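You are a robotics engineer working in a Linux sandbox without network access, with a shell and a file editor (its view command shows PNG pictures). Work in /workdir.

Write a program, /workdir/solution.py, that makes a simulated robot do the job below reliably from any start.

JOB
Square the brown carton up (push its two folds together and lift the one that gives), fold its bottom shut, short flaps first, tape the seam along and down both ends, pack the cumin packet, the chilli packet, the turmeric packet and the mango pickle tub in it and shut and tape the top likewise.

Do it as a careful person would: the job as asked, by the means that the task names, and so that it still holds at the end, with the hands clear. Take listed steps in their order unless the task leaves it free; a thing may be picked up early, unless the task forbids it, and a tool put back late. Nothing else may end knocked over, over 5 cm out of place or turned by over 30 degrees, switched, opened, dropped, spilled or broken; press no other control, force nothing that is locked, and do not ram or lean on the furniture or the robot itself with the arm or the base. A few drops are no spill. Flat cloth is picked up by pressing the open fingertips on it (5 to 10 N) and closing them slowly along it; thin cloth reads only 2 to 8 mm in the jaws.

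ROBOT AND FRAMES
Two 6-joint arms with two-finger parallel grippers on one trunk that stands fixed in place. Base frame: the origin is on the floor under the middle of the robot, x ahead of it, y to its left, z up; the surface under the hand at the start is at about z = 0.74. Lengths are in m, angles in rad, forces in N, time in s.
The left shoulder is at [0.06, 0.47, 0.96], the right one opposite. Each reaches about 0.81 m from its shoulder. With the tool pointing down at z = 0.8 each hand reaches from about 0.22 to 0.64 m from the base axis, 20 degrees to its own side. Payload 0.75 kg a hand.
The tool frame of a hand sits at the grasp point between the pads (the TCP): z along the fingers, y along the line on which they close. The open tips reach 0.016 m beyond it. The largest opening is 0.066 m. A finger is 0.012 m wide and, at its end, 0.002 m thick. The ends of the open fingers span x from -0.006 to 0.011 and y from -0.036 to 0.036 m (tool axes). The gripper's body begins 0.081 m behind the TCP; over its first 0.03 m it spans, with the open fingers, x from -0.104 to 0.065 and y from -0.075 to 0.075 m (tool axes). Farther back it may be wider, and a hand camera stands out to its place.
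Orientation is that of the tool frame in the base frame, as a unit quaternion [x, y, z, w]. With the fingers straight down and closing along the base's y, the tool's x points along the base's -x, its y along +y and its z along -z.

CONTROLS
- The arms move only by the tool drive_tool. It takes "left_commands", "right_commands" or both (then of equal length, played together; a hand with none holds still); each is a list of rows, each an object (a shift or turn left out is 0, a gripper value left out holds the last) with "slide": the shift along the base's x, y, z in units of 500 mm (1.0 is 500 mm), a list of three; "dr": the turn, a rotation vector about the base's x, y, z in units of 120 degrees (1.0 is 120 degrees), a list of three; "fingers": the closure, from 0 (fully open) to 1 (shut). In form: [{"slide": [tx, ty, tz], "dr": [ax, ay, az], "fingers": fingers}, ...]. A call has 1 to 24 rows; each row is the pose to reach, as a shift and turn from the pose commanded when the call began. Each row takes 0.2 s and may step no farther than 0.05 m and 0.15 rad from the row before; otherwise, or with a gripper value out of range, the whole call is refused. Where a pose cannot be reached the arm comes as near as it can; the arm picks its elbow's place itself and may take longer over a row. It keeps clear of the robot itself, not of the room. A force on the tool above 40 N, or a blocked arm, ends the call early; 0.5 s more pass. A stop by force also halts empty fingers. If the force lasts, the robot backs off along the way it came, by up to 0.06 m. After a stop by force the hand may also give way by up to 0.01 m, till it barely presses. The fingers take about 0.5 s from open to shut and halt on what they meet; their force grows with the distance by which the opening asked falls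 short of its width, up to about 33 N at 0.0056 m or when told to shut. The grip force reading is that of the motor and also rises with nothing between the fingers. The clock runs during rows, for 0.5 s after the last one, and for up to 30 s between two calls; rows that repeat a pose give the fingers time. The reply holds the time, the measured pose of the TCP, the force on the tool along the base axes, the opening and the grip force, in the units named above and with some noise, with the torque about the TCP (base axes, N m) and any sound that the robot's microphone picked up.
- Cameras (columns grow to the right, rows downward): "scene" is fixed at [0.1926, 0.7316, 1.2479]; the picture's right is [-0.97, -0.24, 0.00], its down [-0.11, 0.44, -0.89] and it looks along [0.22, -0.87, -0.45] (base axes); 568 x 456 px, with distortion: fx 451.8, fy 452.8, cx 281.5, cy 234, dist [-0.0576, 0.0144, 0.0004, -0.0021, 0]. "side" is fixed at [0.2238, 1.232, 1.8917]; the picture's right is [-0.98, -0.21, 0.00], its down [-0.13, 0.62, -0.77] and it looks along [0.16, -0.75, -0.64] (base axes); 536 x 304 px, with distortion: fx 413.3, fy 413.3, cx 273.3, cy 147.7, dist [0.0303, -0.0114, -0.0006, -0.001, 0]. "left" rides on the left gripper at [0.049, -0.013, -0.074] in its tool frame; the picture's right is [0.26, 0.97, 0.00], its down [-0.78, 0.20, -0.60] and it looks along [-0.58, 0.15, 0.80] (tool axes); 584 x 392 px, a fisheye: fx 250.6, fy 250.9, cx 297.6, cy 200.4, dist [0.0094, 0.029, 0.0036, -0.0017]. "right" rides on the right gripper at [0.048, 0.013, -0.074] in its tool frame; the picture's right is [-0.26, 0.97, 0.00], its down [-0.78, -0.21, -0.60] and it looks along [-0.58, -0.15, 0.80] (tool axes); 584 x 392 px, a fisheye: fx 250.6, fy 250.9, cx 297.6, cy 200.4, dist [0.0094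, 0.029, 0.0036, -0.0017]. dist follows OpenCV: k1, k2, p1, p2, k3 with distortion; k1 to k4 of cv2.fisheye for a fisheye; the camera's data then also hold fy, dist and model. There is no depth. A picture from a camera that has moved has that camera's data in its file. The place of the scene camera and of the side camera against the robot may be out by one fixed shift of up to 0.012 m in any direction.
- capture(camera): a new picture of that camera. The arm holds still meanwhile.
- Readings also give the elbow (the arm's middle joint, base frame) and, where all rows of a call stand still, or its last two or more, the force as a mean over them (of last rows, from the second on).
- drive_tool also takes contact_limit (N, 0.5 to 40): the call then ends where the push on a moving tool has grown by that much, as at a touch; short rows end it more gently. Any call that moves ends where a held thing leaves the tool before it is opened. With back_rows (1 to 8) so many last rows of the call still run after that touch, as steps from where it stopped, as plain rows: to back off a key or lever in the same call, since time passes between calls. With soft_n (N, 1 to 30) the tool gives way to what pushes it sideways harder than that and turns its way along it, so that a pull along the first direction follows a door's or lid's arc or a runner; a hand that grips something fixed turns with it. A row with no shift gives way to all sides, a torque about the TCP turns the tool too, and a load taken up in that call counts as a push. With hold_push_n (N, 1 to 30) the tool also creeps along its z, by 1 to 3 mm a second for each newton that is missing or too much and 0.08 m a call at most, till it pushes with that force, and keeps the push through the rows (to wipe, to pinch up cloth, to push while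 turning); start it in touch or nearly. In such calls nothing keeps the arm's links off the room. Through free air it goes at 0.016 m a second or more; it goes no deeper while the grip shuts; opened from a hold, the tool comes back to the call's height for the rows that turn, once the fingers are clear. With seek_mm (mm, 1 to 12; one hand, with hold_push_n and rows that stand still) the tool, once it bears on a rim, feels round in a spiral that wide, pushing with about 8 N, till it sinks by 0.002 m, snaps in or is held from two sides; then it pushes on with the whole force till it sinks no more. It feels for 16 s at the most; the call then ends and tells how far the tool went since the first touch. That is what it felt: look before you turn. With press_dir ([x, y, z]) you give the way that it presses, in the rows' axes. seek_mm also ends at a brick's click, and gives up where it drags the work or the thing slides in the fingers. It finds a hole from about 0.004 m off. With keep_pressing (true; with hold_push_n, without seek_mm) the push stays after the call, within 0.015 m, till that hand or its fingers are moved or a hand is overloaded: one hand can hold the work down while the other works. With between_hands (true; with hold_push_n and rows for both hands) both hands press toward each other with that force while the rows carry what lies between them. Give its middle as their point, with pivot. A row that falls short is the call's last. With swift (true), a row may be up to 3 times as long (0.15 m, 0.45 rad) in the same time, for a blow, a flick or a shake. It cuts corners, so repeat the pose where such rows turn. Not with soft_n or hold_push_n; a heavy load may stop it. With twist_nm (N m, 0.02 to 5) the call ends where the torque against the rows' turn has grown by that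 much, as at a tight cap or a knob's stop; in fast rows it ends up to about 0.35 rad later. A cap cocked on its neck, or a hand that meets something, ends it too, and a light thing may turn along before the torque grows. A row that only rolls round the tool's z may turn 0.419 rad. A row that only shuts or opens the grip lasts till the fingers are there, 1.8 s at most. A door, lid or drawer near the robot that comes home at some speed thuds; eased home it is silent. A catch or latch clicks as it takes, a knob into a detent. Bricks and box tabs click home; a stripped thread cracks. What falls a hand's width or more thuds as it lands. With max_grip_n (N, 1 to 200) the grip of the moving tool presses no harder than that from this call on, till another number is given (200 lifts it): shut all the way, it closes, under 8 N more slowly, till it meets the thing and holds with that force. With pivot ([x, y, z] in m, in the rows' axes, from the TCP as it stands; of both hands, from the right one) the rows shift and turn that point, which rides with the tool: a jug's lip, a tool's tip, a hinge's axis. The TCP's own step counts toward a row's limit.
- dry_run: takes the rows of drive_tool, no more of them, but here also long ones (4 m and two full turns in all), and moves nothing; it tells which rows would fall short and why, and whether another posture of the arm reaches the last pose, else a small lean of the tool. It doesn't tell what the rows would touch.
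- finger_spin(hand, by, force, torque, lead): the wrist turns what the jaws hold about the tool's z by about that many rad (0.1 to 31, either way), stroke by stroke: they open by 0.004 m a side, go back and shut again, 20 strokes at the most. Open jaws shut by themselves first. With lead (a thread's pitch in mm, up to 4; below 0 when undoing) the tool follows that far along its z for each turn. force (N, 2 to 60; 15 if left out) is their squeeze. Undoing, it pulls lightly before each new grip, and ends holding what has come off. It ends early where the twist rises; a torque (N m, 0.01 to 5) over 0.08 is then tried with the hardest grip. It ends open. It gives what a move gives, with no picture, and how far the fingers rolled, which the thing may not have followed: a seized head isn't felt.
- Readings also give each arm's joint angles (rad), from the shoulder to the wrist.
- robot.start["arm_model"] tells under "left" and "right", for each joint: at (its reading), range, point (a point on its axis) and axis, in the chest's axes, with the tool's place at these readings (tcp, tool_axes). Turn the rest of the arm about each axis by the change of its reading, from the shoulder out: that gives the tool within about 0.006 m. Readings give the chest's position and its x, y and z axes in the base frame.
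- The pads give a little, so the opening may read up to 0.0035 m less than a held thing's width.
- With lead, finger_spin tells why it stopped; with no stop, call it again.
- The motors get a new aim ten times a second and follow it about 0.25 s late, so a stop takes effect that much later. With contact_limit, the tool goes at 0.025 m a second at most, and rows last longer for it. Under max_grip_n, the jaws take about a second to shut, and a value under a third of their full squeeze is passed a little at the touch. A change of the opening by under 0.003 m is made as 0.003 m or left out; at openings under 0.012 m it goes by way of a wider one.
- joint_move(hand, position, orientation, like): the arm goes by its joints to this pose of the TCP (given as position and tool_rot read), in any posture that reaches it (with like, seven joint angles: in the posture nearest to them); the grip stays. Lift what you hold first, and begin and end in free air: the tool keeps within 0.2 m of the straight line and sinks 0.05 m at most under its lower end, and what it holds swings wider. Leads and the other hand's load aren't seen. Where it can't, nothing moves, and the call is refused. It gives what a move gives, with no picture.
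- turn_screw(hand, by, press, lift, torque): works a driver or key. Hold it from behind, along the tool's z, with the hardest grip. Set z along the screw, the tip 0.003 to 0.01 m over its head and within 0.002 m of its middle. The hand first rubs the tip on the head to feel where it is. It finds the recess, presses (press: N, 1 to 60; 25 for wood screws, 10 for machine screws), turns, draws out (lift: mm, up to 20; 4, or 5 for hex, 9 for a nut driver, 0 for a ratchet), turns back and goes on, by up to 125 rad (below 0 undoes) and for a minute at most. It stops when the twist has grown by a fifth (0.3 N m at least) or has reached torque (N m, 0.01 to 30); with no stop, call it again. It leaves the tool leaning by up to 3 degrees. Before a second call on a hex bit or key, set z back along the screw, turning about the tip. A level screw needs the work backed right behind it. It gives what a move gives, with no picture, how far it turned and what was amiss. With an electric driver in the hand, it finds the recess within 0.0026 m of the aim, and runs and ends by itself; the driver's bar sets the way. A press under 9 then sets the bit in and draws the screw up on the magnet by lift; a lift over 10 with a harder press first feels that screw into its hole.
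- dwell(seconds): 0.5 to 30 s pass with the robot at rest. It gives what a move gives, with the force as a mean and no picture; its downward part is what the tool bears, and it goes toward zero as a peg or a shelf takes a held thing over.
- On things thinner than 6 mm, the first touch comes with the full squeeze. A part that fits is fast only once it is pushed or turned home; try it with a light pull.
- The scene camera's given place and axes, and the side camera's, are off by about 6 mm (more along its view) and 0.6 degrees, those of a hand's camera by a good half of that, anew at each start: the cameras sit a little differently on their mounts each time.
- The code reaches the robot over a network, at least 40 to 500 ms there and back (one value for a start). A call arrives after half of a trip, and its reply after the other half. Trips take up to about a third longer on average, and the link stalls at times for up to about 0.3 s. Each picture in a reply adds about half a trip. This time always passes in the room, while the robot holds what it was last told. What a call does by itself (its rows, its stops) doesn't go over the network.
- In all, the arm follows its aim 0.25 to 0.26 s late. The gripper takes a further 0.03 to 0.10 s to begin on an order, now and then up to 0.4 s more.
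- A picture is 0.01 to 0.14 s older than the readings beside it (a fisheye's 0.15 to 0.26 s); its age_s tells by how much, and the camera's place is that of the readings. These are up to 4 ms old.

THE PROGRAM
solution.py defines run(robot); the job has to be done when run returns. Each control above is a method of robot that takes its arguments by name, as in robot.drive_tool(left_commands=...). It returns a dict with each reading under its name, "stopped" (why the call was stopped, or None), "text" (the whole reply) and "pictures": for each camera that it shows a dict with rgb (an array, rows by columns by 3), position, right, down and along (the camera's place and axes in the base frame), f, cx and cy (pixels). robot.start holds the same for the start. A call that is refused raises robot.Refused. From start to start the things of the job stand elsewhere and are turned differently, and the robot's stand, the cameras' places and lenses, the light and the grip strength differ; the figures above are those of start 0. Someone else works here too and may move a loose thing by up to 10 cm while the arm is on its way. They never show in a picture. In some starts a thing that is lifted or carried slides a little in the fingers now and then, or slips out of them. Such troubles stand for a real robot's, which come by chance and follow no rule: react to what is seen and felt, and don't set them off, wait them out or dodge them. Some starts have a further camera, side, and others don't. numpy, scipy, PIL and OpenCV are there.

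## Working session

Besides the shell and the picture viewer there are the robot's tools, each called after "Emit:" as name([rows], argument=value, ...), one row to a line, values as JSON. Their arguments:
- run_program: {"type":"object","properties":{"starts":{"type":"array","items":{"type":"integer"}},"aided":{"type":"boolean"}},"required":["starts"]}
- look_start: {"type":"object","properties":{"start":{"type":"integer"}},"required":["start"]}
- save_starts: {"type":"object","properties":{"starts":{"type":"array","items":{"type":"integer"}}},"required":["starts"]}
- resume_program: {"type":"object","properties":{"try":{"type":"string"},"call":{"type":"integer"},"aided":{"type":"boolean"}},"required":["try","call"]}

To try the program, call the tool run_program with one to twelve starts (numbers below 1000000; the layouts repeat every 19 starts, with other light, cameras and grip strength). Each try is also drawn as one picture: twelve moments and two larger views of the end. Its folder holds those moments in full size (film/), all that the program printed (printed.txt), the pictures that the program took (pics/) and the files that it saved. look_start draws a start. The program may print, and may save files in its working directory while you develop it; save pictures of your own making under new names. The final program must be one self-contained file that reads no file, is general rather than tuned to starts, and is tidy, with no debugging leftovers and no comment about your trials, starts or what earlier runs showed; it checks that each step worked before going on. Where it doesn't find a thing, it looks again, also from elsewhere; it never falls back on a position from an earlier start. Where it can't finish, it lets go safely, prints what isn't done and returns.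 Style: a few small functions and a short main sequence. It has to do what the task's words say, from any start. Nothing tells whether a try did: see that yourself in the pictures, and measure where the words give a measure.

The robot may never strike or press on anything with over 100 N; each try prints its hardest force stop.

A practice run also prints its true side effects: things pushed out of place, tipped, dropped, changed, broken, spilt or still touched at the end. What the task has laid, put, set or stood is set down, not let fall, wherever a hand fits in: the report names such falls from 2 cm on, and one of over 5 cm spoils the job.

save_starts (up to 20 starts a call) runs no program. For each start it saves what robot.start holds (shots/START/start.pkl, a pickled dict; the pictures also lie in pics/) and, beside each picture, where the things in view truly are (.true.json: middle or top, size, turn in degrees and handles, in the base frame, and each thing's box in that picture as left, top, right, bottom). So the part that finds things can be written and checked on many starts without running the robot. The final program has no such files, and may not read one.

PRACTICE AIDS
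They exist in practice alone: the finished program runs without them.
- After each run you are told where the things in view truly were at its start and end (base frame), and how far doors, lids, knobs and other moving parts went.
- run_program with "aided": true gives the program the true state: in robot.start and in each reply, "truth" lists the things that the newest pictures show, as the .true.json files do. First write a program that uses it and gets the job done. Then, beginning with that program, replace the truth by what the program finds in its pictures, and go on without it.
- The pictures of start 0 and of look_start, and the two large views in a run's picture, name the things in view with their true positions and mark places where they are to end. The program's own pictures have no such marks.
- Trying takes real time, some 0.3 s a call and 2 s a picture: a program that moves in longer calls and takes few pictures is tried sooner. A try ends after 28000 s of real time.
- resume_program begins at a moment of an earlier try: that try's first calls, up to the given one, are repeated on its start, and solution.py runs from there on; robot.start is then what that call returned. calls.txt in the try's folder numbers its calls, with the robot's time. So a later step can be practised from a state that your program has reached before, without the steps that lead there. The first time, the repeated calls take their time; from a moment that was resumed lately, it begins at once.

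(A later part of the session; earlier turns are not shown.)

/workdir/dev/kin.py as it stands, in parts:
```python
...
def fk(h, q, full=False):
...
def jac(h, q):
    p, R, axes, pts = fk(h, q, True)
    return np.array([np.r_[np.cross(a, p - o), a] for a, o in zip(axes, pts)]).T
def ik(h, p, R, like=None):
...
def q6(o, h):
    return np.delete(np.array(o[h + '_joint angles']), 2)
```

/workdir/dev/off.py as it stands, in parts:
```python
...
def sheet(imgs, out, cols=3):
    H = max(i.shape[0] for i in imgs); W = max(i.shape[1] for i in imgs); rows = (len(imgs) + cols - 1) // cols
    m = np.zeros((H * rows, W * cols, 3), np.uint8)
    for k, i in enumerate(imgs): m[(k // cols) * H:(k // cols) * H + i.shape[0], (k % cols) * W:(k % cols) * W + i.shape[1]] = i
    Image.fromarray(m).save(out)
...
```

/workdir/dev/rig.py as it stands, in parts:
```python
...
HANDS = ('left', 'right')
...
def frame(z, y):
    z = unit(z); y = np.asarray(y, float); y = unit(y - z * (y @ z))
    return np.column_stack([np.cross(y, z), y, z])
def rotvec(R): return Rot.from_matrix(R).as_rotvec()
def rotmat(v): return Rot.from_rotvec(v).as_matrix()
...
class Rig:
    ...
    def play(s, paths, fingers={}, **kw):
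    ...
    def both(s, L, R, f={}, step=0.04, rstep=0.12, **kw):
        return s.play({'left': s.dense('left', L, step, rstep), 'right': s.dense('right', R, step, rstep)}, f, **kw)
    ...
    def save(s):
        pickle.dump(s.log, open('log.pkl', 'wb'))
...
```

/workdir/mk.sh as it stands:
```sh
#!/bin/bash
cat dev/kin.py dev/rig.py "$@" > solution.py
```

View /workdir/tmp/a.png

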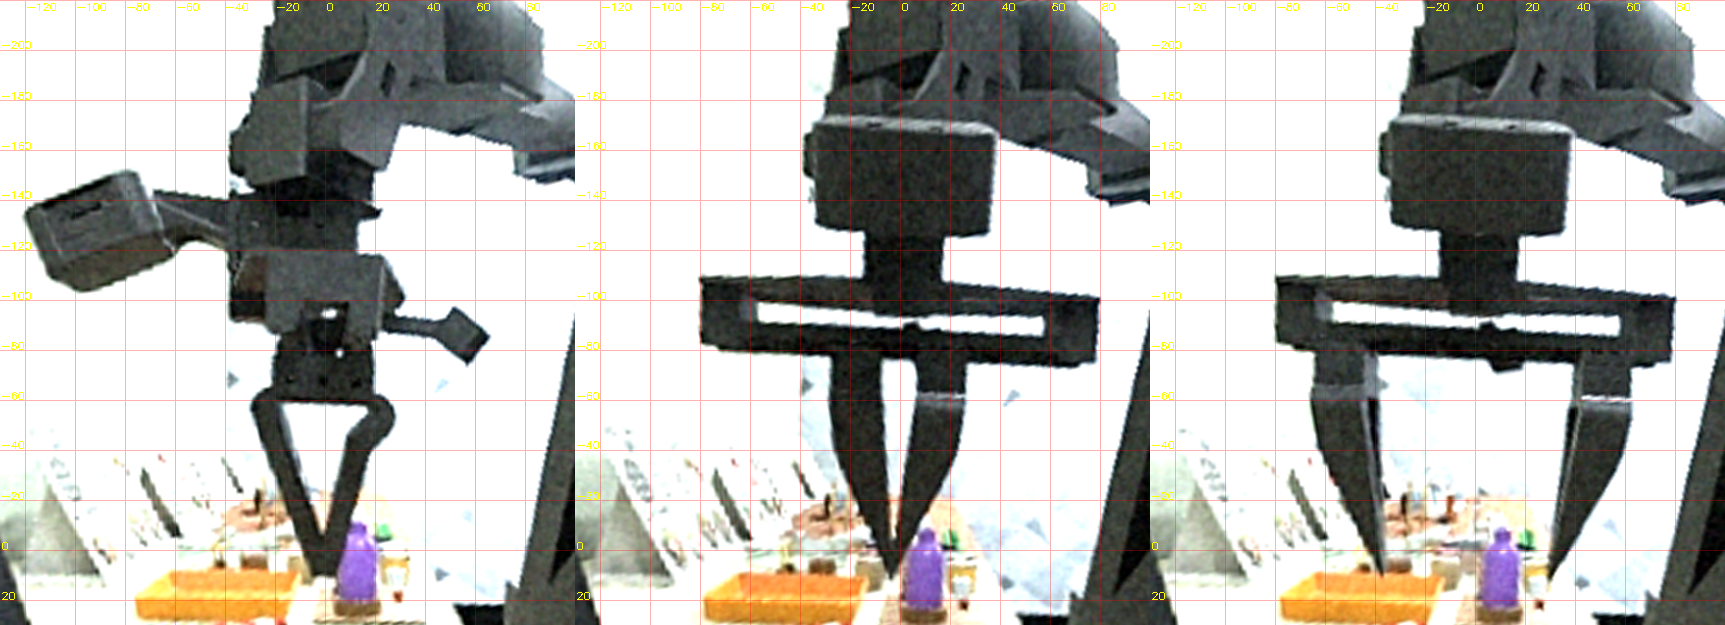

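View /workdir/tmp/b.png

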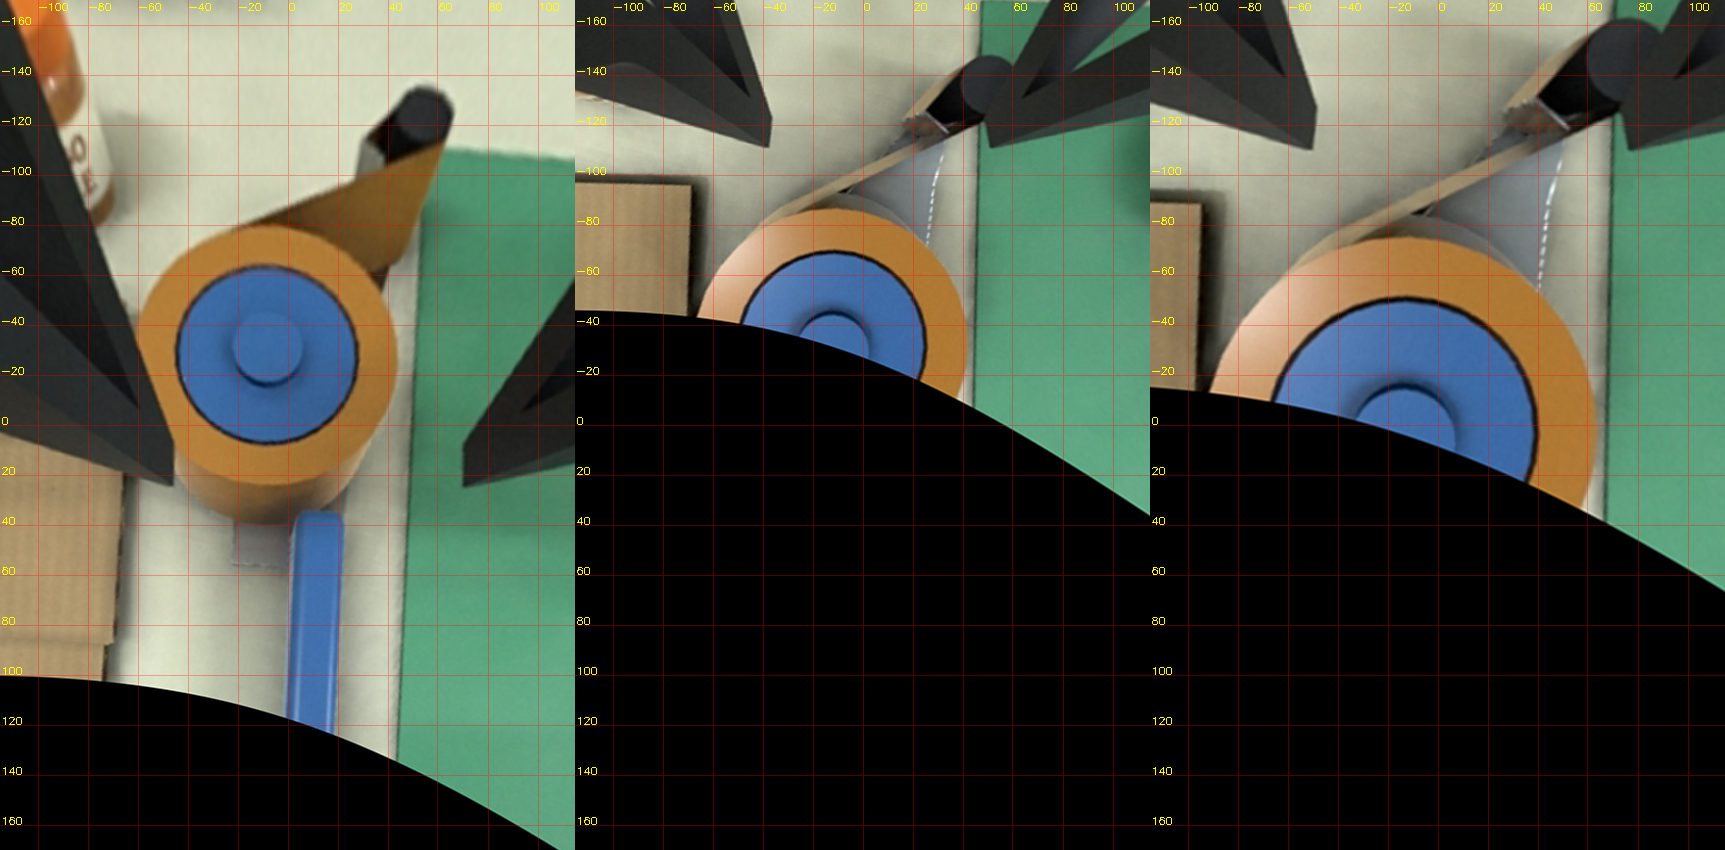

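```bash
cd /workdir; python3 - <<'EOF'
exec(open('dev/off.py').read())
np.set_printoptions(linewidth=200,suppress=True,precision=1)
L=pickle.load(open('runs/003_start1/log.pkl','rb'))
for h in HANDS:
    prev=None
    for e in L:
        if 'cmd' not in e or e['o']['stopped']: continue
        o=e['o']; q=q6(o,h); qc=ik(h,*e['cmd'][h],like=q)
        qm=ik(h,np.array(o[h+'_position']),Rot.from_quat(o[h+'_tool_rot']).as_matrix(),like=q)
        tau=jac(h,q).T@np.r_[o[h+'_force'],o[h+'_ft_torque']]
        if prev is not None and np.abs(qc-prev).max()>1e-4: print(h[0],'d',np.round((qc-prev)*1000).astype(int),'err',(q-qc)*1000,'tau',np.round(tau,2).tolist())
        prev=qc
EOF
```

```text
l d [ 610  434 -427    0   -7  610] err [ -0.5 -16.5  15.7  -0.    1.3  -3.5] tau [-0.59, 0.8, 3.24, -0.3, 1.79, -0.08]
l d [  73  256 -174    0  -82   73] err [ -6.  -13.7  19.5  -3.    1.6  -5. ] tau [-0.08, 0.93, 3.44, -0.04, 2.24, -0.06]
l d [-329  137 -402  214  464 -317] err [-3.9 -8.  16.4 -4.7 -9.   4.1] tau [0.26, 1.29, 3.49, -0.34, 2.34, 0.12]
l d [   11   -13    94  -214  -280 -1572] err [ -5.6  34.1 -24.   24.   29.3  -3.8] tau [-0.44, -0.65, -4.15, -0.0, -3.24, 0.12]
l d [ -71 -112  256  395 -438 -235] err [ -2.2  30.9 -18.4   8.   34.6  -1. ] tau [-0.85, 0.04, -3.44, 0.26, -2.59, 0.05]
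l d [ 116 -293  461 -257 -392 1231] err [-13.3  10.4   4.8  31.3   4.2 -33.2] tau [-0.9, 0.65, -2.63, -0.1, -1.63, -0.01]
l d [ -162    29   435  1859  -102 -2647] err [ -7.1  -9.7  -8.6 -71.8  13.   66.6] tau [0.46, -1.56, -1.4, 0.21, 0.51, -0.02]
l d [ -246  -438  -245 -1997   838  2857] err [ -0.6 -16.8  11.1  12.    1.2 -14.6] tau [0.23, 0.51, 2.44, 0.2, 1.15, -0.04]
r d [ 610  434 -427    0   -7  610] err [ -5.5 -23.5  20.7   2.   -0.7  -8.5] tau [0.19, 0.32, 3.04, 0.11, 1.91, -0.09]
r d [  73  256 -174    0  -82   73] err [ -6.  -22.7  30.5  -2.   -4.4  -6. ] tau [-0.06, 0.8, 3.56, -0.04, 2.37, -0.12]
r d [-329  137 -402  214  464 -317] err [ -1.9 -13.   20.4  -4.7 -10.    9.1] tau [0.56, 0.93, 3.53, -0.19, 2.54, 0.14]
r d [   11   -13    94  -214  -280 -1572] err [ -1.6  40.1 -37.   24.   43.3  -3.8] tau [0.1, -0.27, -4.0, 0.21, -3.28, 0.14]
r d [ -71 -112  256  395 -438 -235] err [ -4.2  34.9 -26.4  17.   44.6  -6. ] tau [-0.47, -0.05, -3.88, 0.42, -2.83, 0.03]
r d [ 116 -293  461 -257 -392 1231] err [-12.3   8.4  -1.2  31.3   9.2 -33.2] tau [-0.74, -0.11, -3.44, -0.05, -1.92, -0.03]
r d [ -162    29   435  1859  -102 -2647] err [ -5.1 -18.7  -3.6 -64.8  11.   65.6] tau [0.13, -1.97, -2.37, 0.46, 0.51, 0.05]
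r d [ -246  -438  -245 -1997   838  2857] err [ -7.6 -18.8   6.1  17.    6.2 -23.6] tau [0.31, 0.87, 3.23, 0.15, 1.4, -0.08]
r d [  19  345  456    0 -800   19] err [ -9.5 -51.3   7.2  17.   24.6 -19.5] tau [-0.29, -1.23, -1.51, -0.17, -0.33, -0.05]
r d [   0  120   11    0 -131    0] err [ -7.5 -48.1  12.   21.   15.5 -23.5] tau [-0.16, -1.04, -1.22, -0.14, -0.31, -0.06]
r d [  0  17   0   0 -17   0] err [ -7.5 -45.8  12.6  21.   11.6 -23.5] tau [-0.09, -0.94, -0.94, -0.08, -0.14, -0.04]
r d [  0  17   0   0 -17   0] err [ -7.5 -46.5  12.3  21.   13.6 -25.5] tau [0.06, -1.1, -1.06, 0.09, -0.15, 0.05]
r d [  0  17   0   0 -17   0] err [ -7.5 -46.4  12.3  23.   14.5 -25.5] tau [-0.15, -1.21, -1.12, -0.13, -0.2, -0.06]
r d [  0  17   0   0 -17   0] err [ -7.5 -47.4  12.6  23.   14.2 -25.5] tau [-0.17, -1.11, -0.86, -0.11, -0.09, -0.06]
r d [  0  17  -1   0 -17   0] err [ -7.5 -49.5  15.1  24.   14.8 -26.5] tau [-0.17, -1.38, -1.01, -0.11, -0.12, -0.05]
r d [  0  17  -1   0 -16   0] err [ -7.5 -62.7  15.9  24.   26.2 -26.5] tau [-0.41, -4.9, -1.21, 0.03, 0.87, 0.09]
r d [  -9 -555 -111   13  625  -45] err [ -5.3  14.7  14.8   7.5 -16.   -6.7] tau [-0.25, 1.26, 1.49, -0.21, 0.06, -0.06]
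```

```bash
cd /workdir; cat > dev/e3.py <<'EOF'
def run(robot):
    b = Rig(robot)
    down = frame([0, 0, -1], [0, 1, 0])
    b.both([([0.30, 0.35, 1.0], down)], [([0.30, -0.35, 1.0], down)])
    tri = lambda t: 2 * abs((t / 16 + 0.75) % 1 * 2 - 1) - 1
    for PL, RL, PR, RR in (([0.35, 0.25, 0.95], down, [0.33, -0.12, 0.95], frame([0, 0.6, -1], [-1, 0, 0])),
                           ([0.40, 0.10, 0.95], frame([0.2, -0.7, -1], [1, 0, 0]), [0.35, -0.1, 1.05], frame([0, 1, 0], [-1, 0, 0]))):
        b.both([(PL, RL)], [(PR, RR)])
        q0 = {h: ik(h, *b.cmd[h], like=q6(b.o, h)) for h in HANDS}
        for t in range(1, 25):
            ph = np.array([0, 3, 9, 5, 12, 7])
            d = np.array([tri(t + k) for k in ph]) * 0.075 * min(1, t / 3)
            b.play({h: [fk(h, q0[h] + d)] for h in HANDS})
        for _ in range(2): b.play({h: [b.cmd[h]] * 3 for h in HANDS})
    b.save()
EOF
./mk.sh dev/e3.py
```

```text
(no output)
```

Emit:
run_program(starts=[1,2,9])

```text
start 1: the program ran to its end; ended at 64 s after 55 calls; force stops 0; side effects: none; picture: runs/005_start1/film.png
truly, at the start (base frame, m): brown carton middle [0.385, 0.07, 0.742], turned -90.0 degrees; cumin packet middle [0.585, 0.12, 0.758], turned -87.0 degrees; brown carton inside top [0.34, 0.07, 0.818], turned -90.0 degrees; chilli packet middle [0.585, 0.037, 0.758], turned -89.0 degrees; turmeric packet middle [0.585, -0.047, 0.758], turned -93.0 degrees; mango pickle tub middle [0.578, -0.144, 0.774], turned -76.0 degrees; brown carton back bottom flap middle [0.296, -0.08, 0.751], turned to 0.0 degrees (shut 90.0, open 0.0); brown carton back wall middle [0.385, -0.08, 0.751], turned to 178.0 degrees (shut 90.0, open 0.0); brown carton right bottom flap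 middle [0.3, -0.11, 0.744], turned to -0.0 degrees (shut 90.0, open 0.0); brown carton right wall middle [0.385, -0.11, 0.744], turned to 2.0 degrees (shut 90.0, open 0.0); brown carton back top flap middle [0.474, -0.08, 0.751], turned to 0.0 degrees (shut 90.0, open 0.0); blue tape gun middle [0.419, -0.267, 0.769], turned 0.0 degrees; brown carton front bottom flap middle [0.296, 0.07, 0.742], turned to 0.0 degrees (shut 90.0, open 0.0); brown carton left bottom flap middle [0.3, 0.1, 0.748], turned to 0.0 degrees (shut 90.0, open 0.0); brown carton left wall middle [0.385, 0.1, 0.748], turned to 2.0 degrees (shut 90.0, open 0.0); brown carton front top flap middle [0.474, 0.07, 0.742], turned to 0.0 degrees (shut 90.0, open 0.0)
truly, at the end (base frame, m): brown carton middle [0.385, 0.07, 0.742], turned -90.0 degrees; cumin packet middle [0.585, 0.12, 0.758], turned -87.0 degrees; brown carton inside top [0.34, 0.07, 0.818], turned -90.0 degrees; chilli packet middle [0.585, 0.037, 0.758], turned -89.0 degrees; turmeric packet middle [0.585, -0.047, 0.758], turned -93.0 degrees; mango pickle tub middle [0.578, -0.144, 0.774], turned -76.0 degrees; brown carton left wall middle [0.385, 0.1, 0.748], turned to 2.0 degrees (shut 90.0, open 0.0); brown carton left bottom flap middle [0.3, 0.1, 0.748], turned to 0.0 degrees (shut 90.0, open 0.0); brown carton left top flap middle [0.47, 0.1, 0.748], turned to 0.0 degrees (shut 90.0, open 0.0); brown carton front bottom flap middle [0.296, 0.07, 0.742], turned to 0.0 degrees (shut 90.0, open 0.0); brown carton front top flap middle [0.474, 0.07, 0.742], turned to 0.0 degrees (shut 90.0, open 0.0); brown carton back wall middle [0.385, -0.08, 0.751], turned to 178.0 degrees (shut 90.0, open 0.0); brown carton back bottom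 flap middle [0.296, -0.08, 0.751], turned to 0.0 degrees (shut 90.0, open 0.0); brown carton back top flap middle [0.474, -0.08, 0.751], turned to 0.0 degrees (shut 90.0, open 0.0); brown carton right wall middle [0.385, -0.11, 0.744], turned to 2.0 degrees (shut 90.0, open 0.0); brown carton right bottom flap middle [0.3, -0.11, 0.744], turned to -0.0 degrees (shut 90.0, open 0.0)
truly, parts that move: brown carton back bottom flap turns from 90 (shut) to 0 (open) degrees: 0 at the start, 0 to 0 on the way, 0 at the end; brown carton back wall turns from 90 (shut) to 0 (open) degrees: 178 at the start, 178 to 178 on the way, 178 at the end; brown carton right bottom flap turns from 90 (shut) to 0 (open) degrees: -0 at the start, -0 to -0 on the way, -0 at the end; brown carton right wall turns from 90 (shut) to 0 (open) degrees: 2 at the start, 2 to 2 on the way, 2 at the end; brown carton back top flap turns from 90 (shut) to 0 (open) degrees: 0 at the start, 0 to 0 on the way, 0 at the end; brown carton front bottom flap turns from 90 (shut) to 0 (open) degrees: 0 at the start, 0 to 0 on the way, 0 at the end; brown carton left bottom flap turns from 90 (shut) to 0 (open) degrees: 0 at the start, 0 to 0 on the way, 0 at the end; brown carton left wall turns from 90 (shut) to 0 (open) degrees: 2 at the start, 2 to 2 on the way, 2 at the end

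start 2: the program ran to its end; ended at 55 s after 55 calls; force stops 0; side effects: none; picture: runs/005_start2/film.png
truly, at the start (base frame, m): brown carton middle [0.385, 0.12, 0.742], turned -90.0 degrees; cumin packet middle [0.584, 0.186, 0.758], turned 34.0 degrees; brown carton inside top [0.34, 0.12, 0.818], turned -90.0 degrees; chilli packet middle [0.585, 0.087, 0.758], turned -89.0 degrees; turmeric packet middle [0.568, 0.004, 0.758], turned -170.0 degrees; mango pickle tub middle [0.563, -0.098, 0.774], turned 163.0 degrees; brown carton back wall middle [0.385, -0.03, 0.751], turned to 178.0 degrees (shut 90.0, open 0.0); brown carton back bottom flap middle [0.296, -0.03, 0.751], turned to 0.0 degrees (shut 90.0, open 0.0); brown carton back top flap middle [0.474, -0.03, 0.751], turned to 0.0 degrees (shut 90.0, open 0.0); brown carton left bottom flap middle [0.3, 0.15, 0.748], turned to 0.0 degrees (shut 90.0, open 0.0); blue tape gun middle [0.419, -0.217, 0.769], turned 0.0 degrees; brown carton left wall middle [0.385, 0.15, 0.748], turned to 2.0 degrees (shut 90.0, open 0.0); brown carton front bottom flap middle [0.296, 0.12, 0.742], turned to 0.0 degrees (shut 90.0, open 0.0); brown carton left top flap middle [0.47, 0.15, 0.748], turned to 0.0 degrees (shut 90.0, open 0.0); brown carton front top flap middle [0.474, 0.12, 0.742], turned to 0.0 degrees (shut 90.0, open 0.0)
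truly, at the end (base frame, m): brown carton middle [0.385, 0.12, 0.742], turned -90.0 degrees; cumin packet middle [0.584, 0.186, 0.758], turned 34.0 degrees; brown carton inside top [0.34, 0.12, 0.818], turned -90.0 degrees; chilli packet middle [0.585, 0.087, 0.758], turned -89.0 degrees; turmeric packet middle [0.568, 0.004, 0.758], turned -170.0 degrees; mango pickle tub middle [0.563, -0.098, 0.774], turned 163.0 degrees; brown carton left wall middle [0.385, 0.15, 0.748], turned to 2.0 degrees (shut 90.0, open 0.0); brown carton left bottom flap middle [0.3, 0.15, 0.748], turned to 0.0 degrees (shut 90.0, open 0.0); brown carton left top flap middle [0.47, 0.15, 0.748], turned to 0.0 degrees (shut 90.0, open 0.0); brown carton front bottom flap middle [0.296, 0.12, 0.742], turned to 0.0 degrees (shut 90.0, open 0.0); brown carton front top flap middle [0.474, 0.12, 0.742], turned to 0.0 degrees (shut 90.0, open 0.0); brown carton back wall middle [0.385, -0.03, 0.751], turned to 178.0 degrees (shut 90.0, open 0.0); brown carton back bottom flap middle [0.296, -0.03, 0.751], turned to 0.0 degrees (shut 90.0, open 0.0); brown carton back top flap middle [0.474, -0.03, 0.751], turned to 0.0 degrees (shut 90.0, open 0.0); blue tape gun middle [0.419, -0.217, 0.769], turned 0.0 degrees; carton leaflet middle [0.799, 0.005, 0.873], turned -90.0 degrees
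truly, parts that move: brown carton back wall turns from 90 (shut) to 0 (open) degrees: 178 at the start, 178 to 178 on the way, 178 at the end; brown carton back bottom flap turns from 90 (shut) to 0 (open) degrees: 0 at the start, 0 to 0 on the way, 0 at the end; brown carton back top flap turns from 90 (shut) to 0 (open) degrees: 0 at the start, 0 to 0 on the way, 0 at the end; brown carton left bottom flap turns from 90 (shut) to 0 (open) degrees: 0 at the start, 0 to 0 on the way, 0 at the end; brown carton left wall turns from 90 (shut) to 0 (open) degrees: 2 at the start, 2 to 2 on the way, 2 at the end; brown carton front bottom flap turns from 90 (shut) to 0 (open) degrees: 0 at the start, 0 to 0 on the way, 0 at the end; brown carton left top flap turns from 90 (shut) to 0 (open) degrees: 0 at the start, 0 to 0 on the way, 0 at the end; brown carton front top flap turns from 90 (shut) to 0 (open) degrees: 0 at the start, 0 to 0 on the way, 0 at the end

start 9: the program ran to its end; ended at 62 s after 55 calls; force stops 0; side effects: none; picture: runs/005_start9/film.png
truly, at the start (base frame, m): brown carton middle [0.358, 0.088, 0.742], turned -85.0 degrees; cumin packet middle [0.652, 0.127, 0.758], turned -105.0 degrees; brown carton inside top [0.313, 0.084, 0.818], turned -85.0 degrees; chilli packet middle [0.534, 0.051, 0.758], turned -10.0 degrees; turmeric packet middle [0.632, -0.064, 0.758], turned -106.0 degrees; mango pickle tub middle [0.654, -0.153, 0.774], turned -9.0 degrees; blue tape gun middle [0.413, -0.257, 0.769], turned -1.0 degrees; brown carton back wall middle [0.372, -0.061, 0.751], turned to 178.0 degrees (shut 90.0, open 0.0); brown carton back bottom flap middle [0.283, -0.069, 0.751], turned to 0.0 degrees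 (shut 90.0, open 0.0); brown carton back top flap middle [0.46, -0.053, 0.751], turned to 0.0 degrees (shut 90.0, open 0.0); brown carton left bottom flap middle [0.27, 0.111, 0.748], turned to 0.0 degrees (shut 90.0, open 0.0); brown carton left wall middle [0.355, 0.118, 0.748], turned to 2.0 degrees (shut 90.0, open 0.0); brown carton front bottom flap middle [0.269, 0.08, 0.742], turned to 0.0 degrees (shut 90.0, open 0.0); brown carton front top flap middle [0.446, 0.097, 0.742], turned to 0.0 degrees (shut 90.0, open 0.0); brown carton left top flap middle [0.44, 0.126, 0.748], turned to 0.0 degrees (shut 90.0, open 0.0); duster middle [0.483, -0.534, 0.76], its own corners [[0.441, -0.571, 0.744], [0.397, -0.514, 0.756], [0.572, -0.511, 0.744], [0.546, -0.57, 0.745]], 24% lying open
truly, at the end (base frame, m): brown carton middle [0.358, 0.088, 0.742], turned -85.0 degrees; cumin packet middle [0.652, 0.127, 0.758], turned -105.0 degrees; brown carton inside top [0.313, 0.084, 0.818], turned -85.0 degrees; chilli packet middle [0.534, 0.051, 0.758], turned -10.0 degrees; turmeric packet middle [0.632, -0.064, 0.758], turned -106.0 degrees; mango pickle tub middle [0.654, -0.153, 0.774], turned -9.0 degrees; brown carton left wall middle [0.355, 0.118, 0.748], turned to 2.0 degrees (shut 90.0, open 0.0); brown carton left top flap middle [0.44, 0.126, 0.748], turned to 0.0 degrees (shut 90.0, open 0.0); brown carton front top flap middle [0.446, 0.097, 0.742], turned to 0.0 degrees (shut 90.0, open 0.0); brown carton left bottom flap middle [0.27, 0.111, 0.748], turned to 0.0 degrees (shut 90.0, open 0.0); brown carton front bottom flap middle [0.269, 0.08, 0.742], turned to 0.0 degrees (shut 90.0, open 0.0); brown carton back wall middle [0.372, -0.061, 0.751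], turned to 178.0 degrees (shut 90.0, open 0.0); brown carton back top flap middle [0.46, -0.053, 0.751], turned to 0.0 degrees (shut 90.0, open 0.0); brown carton back bottom flap middle [0.283, -0.069, 0.751], turned to 0.0 degrees (shut 90.0, open 0.0); blue tape gun middle [0.413, -0.257, 0.769], turned -1.0 degrees
truly, parts that move: brown carton back wall turns from 90 (shut) to 0 (open) degrees: 178 at the start, 178 to 178 on the way, 178 at the end; brown carton back bottom flap turns from 90 (shut) to 0 (open) degrees: 0 at the start, 0 to 0 on the way, 0 at the end; brown carton back top flap turns from 90 (shut) to 0 (open) degrees: 0 at the start, 0 to 0 on the way, 0 at the end; brown carton left bottom flap turns from 90 (shut) to 0 (open) degrees: 0 at the start, 0 to 0 on the way, 0 at the end; brown carton left wall turns from 90 (shut) to 0 (open) degrees: 2 at the start, 2 to 2 on the way, 2 at the end; brown carton front bottom flap turns from 90 (shut) to 0 (open) degrees: 0 at the start, 0 to 0 on the way, 0 at the end; brown carton front top flap turns from 90 (shut) to 0 (open) degrees: 0 at the start, 0 to 0 on the way, 0 at the end; brown carton left top flap turns from 90 (shut) to 0 (open) degrees: 0 at the start, 0 to 0 on the way, 0 at the end
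```

```bash
cd /workdir; cat >> dev/off.py <<'EOF'
def plot(series, w=260, h=200, title='', rng=None):
    im = np.full((h, w, 3), 255, np.uint8); A = np.vstack([np.c_[x, y] for x, y in series])
    lo, hi = (A.min(0), A.max(0)) if rng is None else (np.array(rng[0]), np.array(rng[1]))
    T = lambda P: ((P - lo) / (hi - lo + 1e-9) * [w - 20, -(h - 30)] + [10, h - 10]).astype(np.int32)
    cv2.line(im, tuple(T(np.array([lo[0], 0]))), tuple(T(np.array([hi[0], 0]))), (200, 200, 200))
    for (x, y), c in zip(series, [(255, 0, 0), (0, 150, 0), (0, 0, 255), (200, 120, 0), (150, 0, 150), (0, 150, 150)] * 5):
        P = T(np.c_[x, y]); cv2.polylines(im, [P], False, c, 1, cv2.LINE_AA)
        for p in P: cv2.circle(im, tuple(p), 1, c, -1)
    cv2.putText(im, f'{title} y {lo[1]:.3g}..{hi[1]:.3g}', (2, 12), 0, 0.4, (0, 0, 0), 1)
    return im
EOF
python3 - <<'EOF'
exec(open('dev/off.py').read())
runs=sorted(glob.glob('runs/*'))[-3:]
ims=[]
for h in HANDS:
  for seg in (0,1):
    D=[]
    for r in runs:
        L=pickle.load(open(r+'/log.pkl','rb'))
        L=L[-26:] if seg else L[-53:-27]
        qm=np.array([q6(e['o'],h) for e in L]); qc=np.array([ik(h,*e['cmd'][h],like=q) for e,q in zip(L,qm)])
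        D.append((qc,qm))
    for j in range(6): ims.append(plot([(c[:,j],(m-c)[:,j]*1000) for c,m in D],title=f'{h} {seg} q{j+1}'))
sheet(ims,'tmp/a.png',6)
EOF
```

```text
(no output)
```

View /workdir/tmp/a.png

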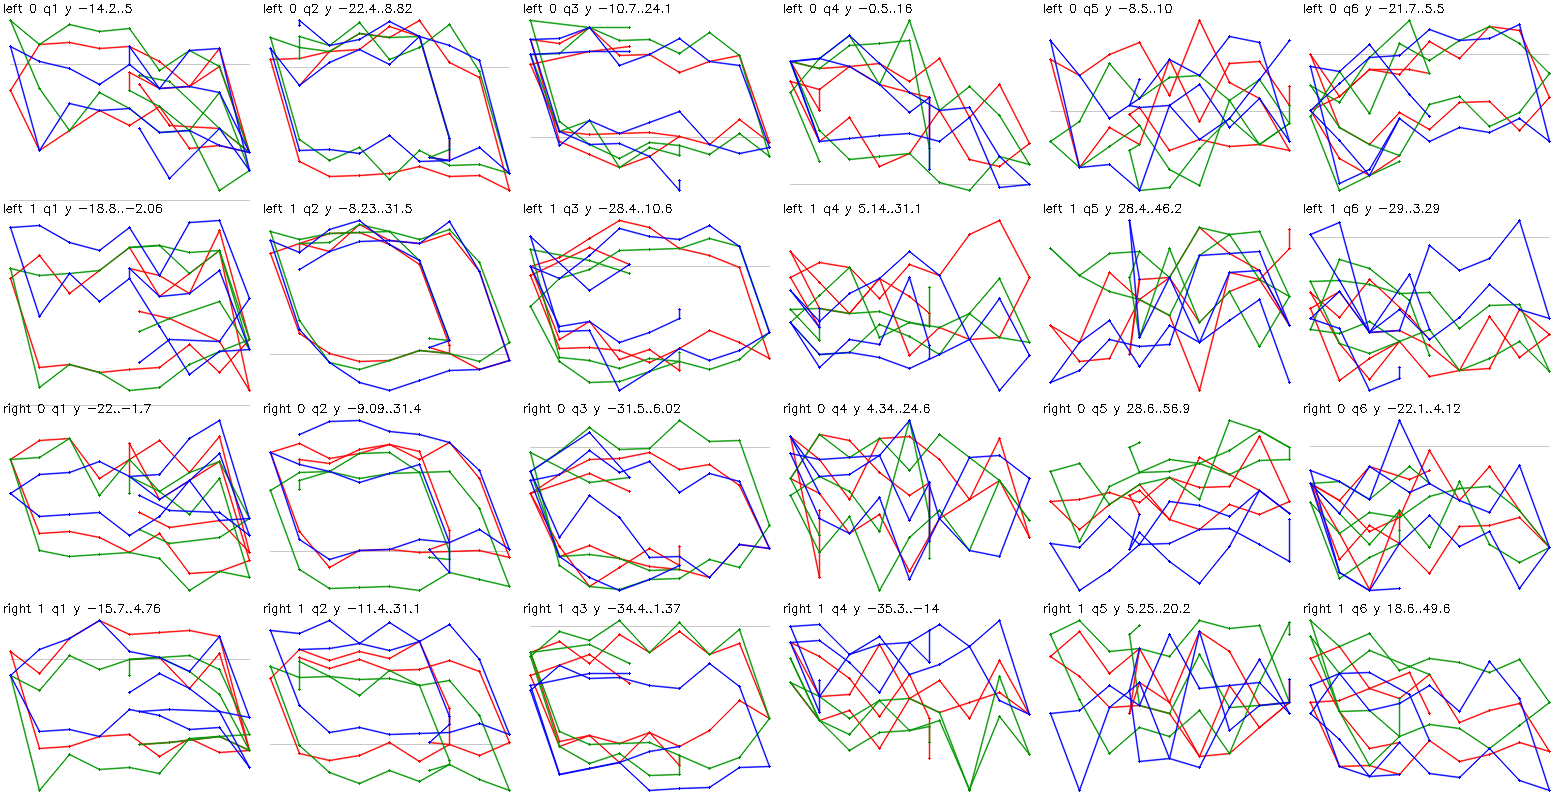

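```bash
cd /workdir; cat > dev/fit_sag.py <<'EOF'
exec(open('dev/off.py').read())
from scipy.optimize import least_squares
np.set_printoptions(linewidth=200,suppress=True,precision=4)
runs=['runs/003_start1','runs/004_start1']+sorted(glob.glob('runs/005*'))
data=[]
for r in runs:
    L=[e for e in pickle.load(open(r+'/log.pkl','rb')) if 'cmd' in e]
    if '003' in r: L=L[:24]
    st=pickle.load(open(f"shots/{r.split('start')[1]}/start.pkl",'rb'))
    for h in HANDS:
        p0=np.array(st[h+'_position']);R0=Rot.from_quat(st[h+'_tool_rot']).as_matrix()
        seq=[];pp,RR=p0,R0;q=q6(st,h)
        for e in L:
            p,R=e['cmd'][h]
            if np.allclose(p,pp) and np.allclose(R,RR): continue
            v=rotvec(R@RR.T);n=int(max(1,np.linalg.norm(p-pp)/0.04,np.linalg.norm(v)/0.2));qs=[]
            for i in range(1,n+1):
                q=ik(h,pp+(p-pp)*i/n,rotmat(v*i/n)@RR,like=q);qs.append(q)
            seq.append((qs,p,R,np.array(e['o'][h+'_position']),Rot.from_quat(e['o'][h+'_tool_rot']).as_matrix()));pp,RR=p,R
        data.append((h,q6(st,h),p0,R0,seq))
def lever(h,q):
    p,R,ax,pts=fk(h,q,True); g=np.array([0,0,-1.])
    hand=pts[3]+0.11*R[:,2]-0.012*R[:,0]
    t=lambda j,P: np.cross(P-pts[j],g)@ax[j]
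    return t
def sag(h,q,k):
    p,R,ax,pts=fk(h,q,True); g=np.array([0,0,-1.])
    hand=pts[3]+0.1*R[:,2]-k[7]*R[:,0]
    t=lambda j,P: np.cross(P-pts[j],g)@ax[j]
    return np.array([0,k[0]*t(1,pts[2])+k[1]*t(1,hand),k[2]*t(2,pts[3])+k[3]*t(2,hand),k[4]*t(3,hand),k[5]*t(4,hand),k[6]*t(5,hand)])
def res(x):
    b=x[:6];k=x[6:14];out=[]
    for i,(h,q0,p0,R0,seq) in enumerate(data):
        j=14+6*(i%2); d=x[j:j+3];dR=rotmat(x[j+3:j+6])
        pc,Rc=fk(h,q0-sag(h,q0,k)); d=d+pc-p0; dR=dR@R0.T@Rc
        w=np.zeros(6);qp=q0
        for qs,p,R,pm,Rm in seq:
            for q in qs: w=np.clip(w+q-qp,-np.abs(b),np.abs(b));qp=q
            qc=ik(h,p+d,R@dR,like=qp)
            if qc is None: out.append(np.zeros(6));continue
            P,Q=fk(h,qc-w+sag(h,qc,k))
            out.append(np.r_[P-pm,rotvec(Q@Rm.T)*0.2])
    return np.ravel(out)
x0=np.r_[0.004,0.013,0.011,0.004,0.004,0.004,np.ones(7)*0.01,0.01,np.zeros(12)]
print('before',res(x0).reshape(-1,6).std(0)*1000)
s=least_squares(res,x0,loss='soft_l1',f_scale=0.002,max_nfev=12,x_scale=0.01)
print(s.x[:6],s.x[6:14],s.x[14:],sep='\n');r=s.fun.reshape(-1,6)*1000;print(r.std(0),np.abs(r).max(0))
EOF
time python3 dev/fit_sag.py
```

```text
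before [1.4523 1.5478 1.9161 1.0429 1.5174 1.3563]
[0.0044 0.0107 0.0081 0.0024 0.0024 0.0052]
[0.0026 0.0429 0.01   0.0152 0.0659 0.0541 0.017  0.0124]
[-0.0001 -0.0002 -0.0011 -0.0022  0.0029 -0.0005 -0.0003 -0.0002 -0.0017  0.0032  0.0026  0.0008]
[0.9471 0.8844 0.9851 0.4925 0.5842 0.5464] [3.9338 3.1524 4.6811 1.448  1.9404 1.7865]
real	0m48.095s
user	0m48.946s
sys	0m0.178s
```

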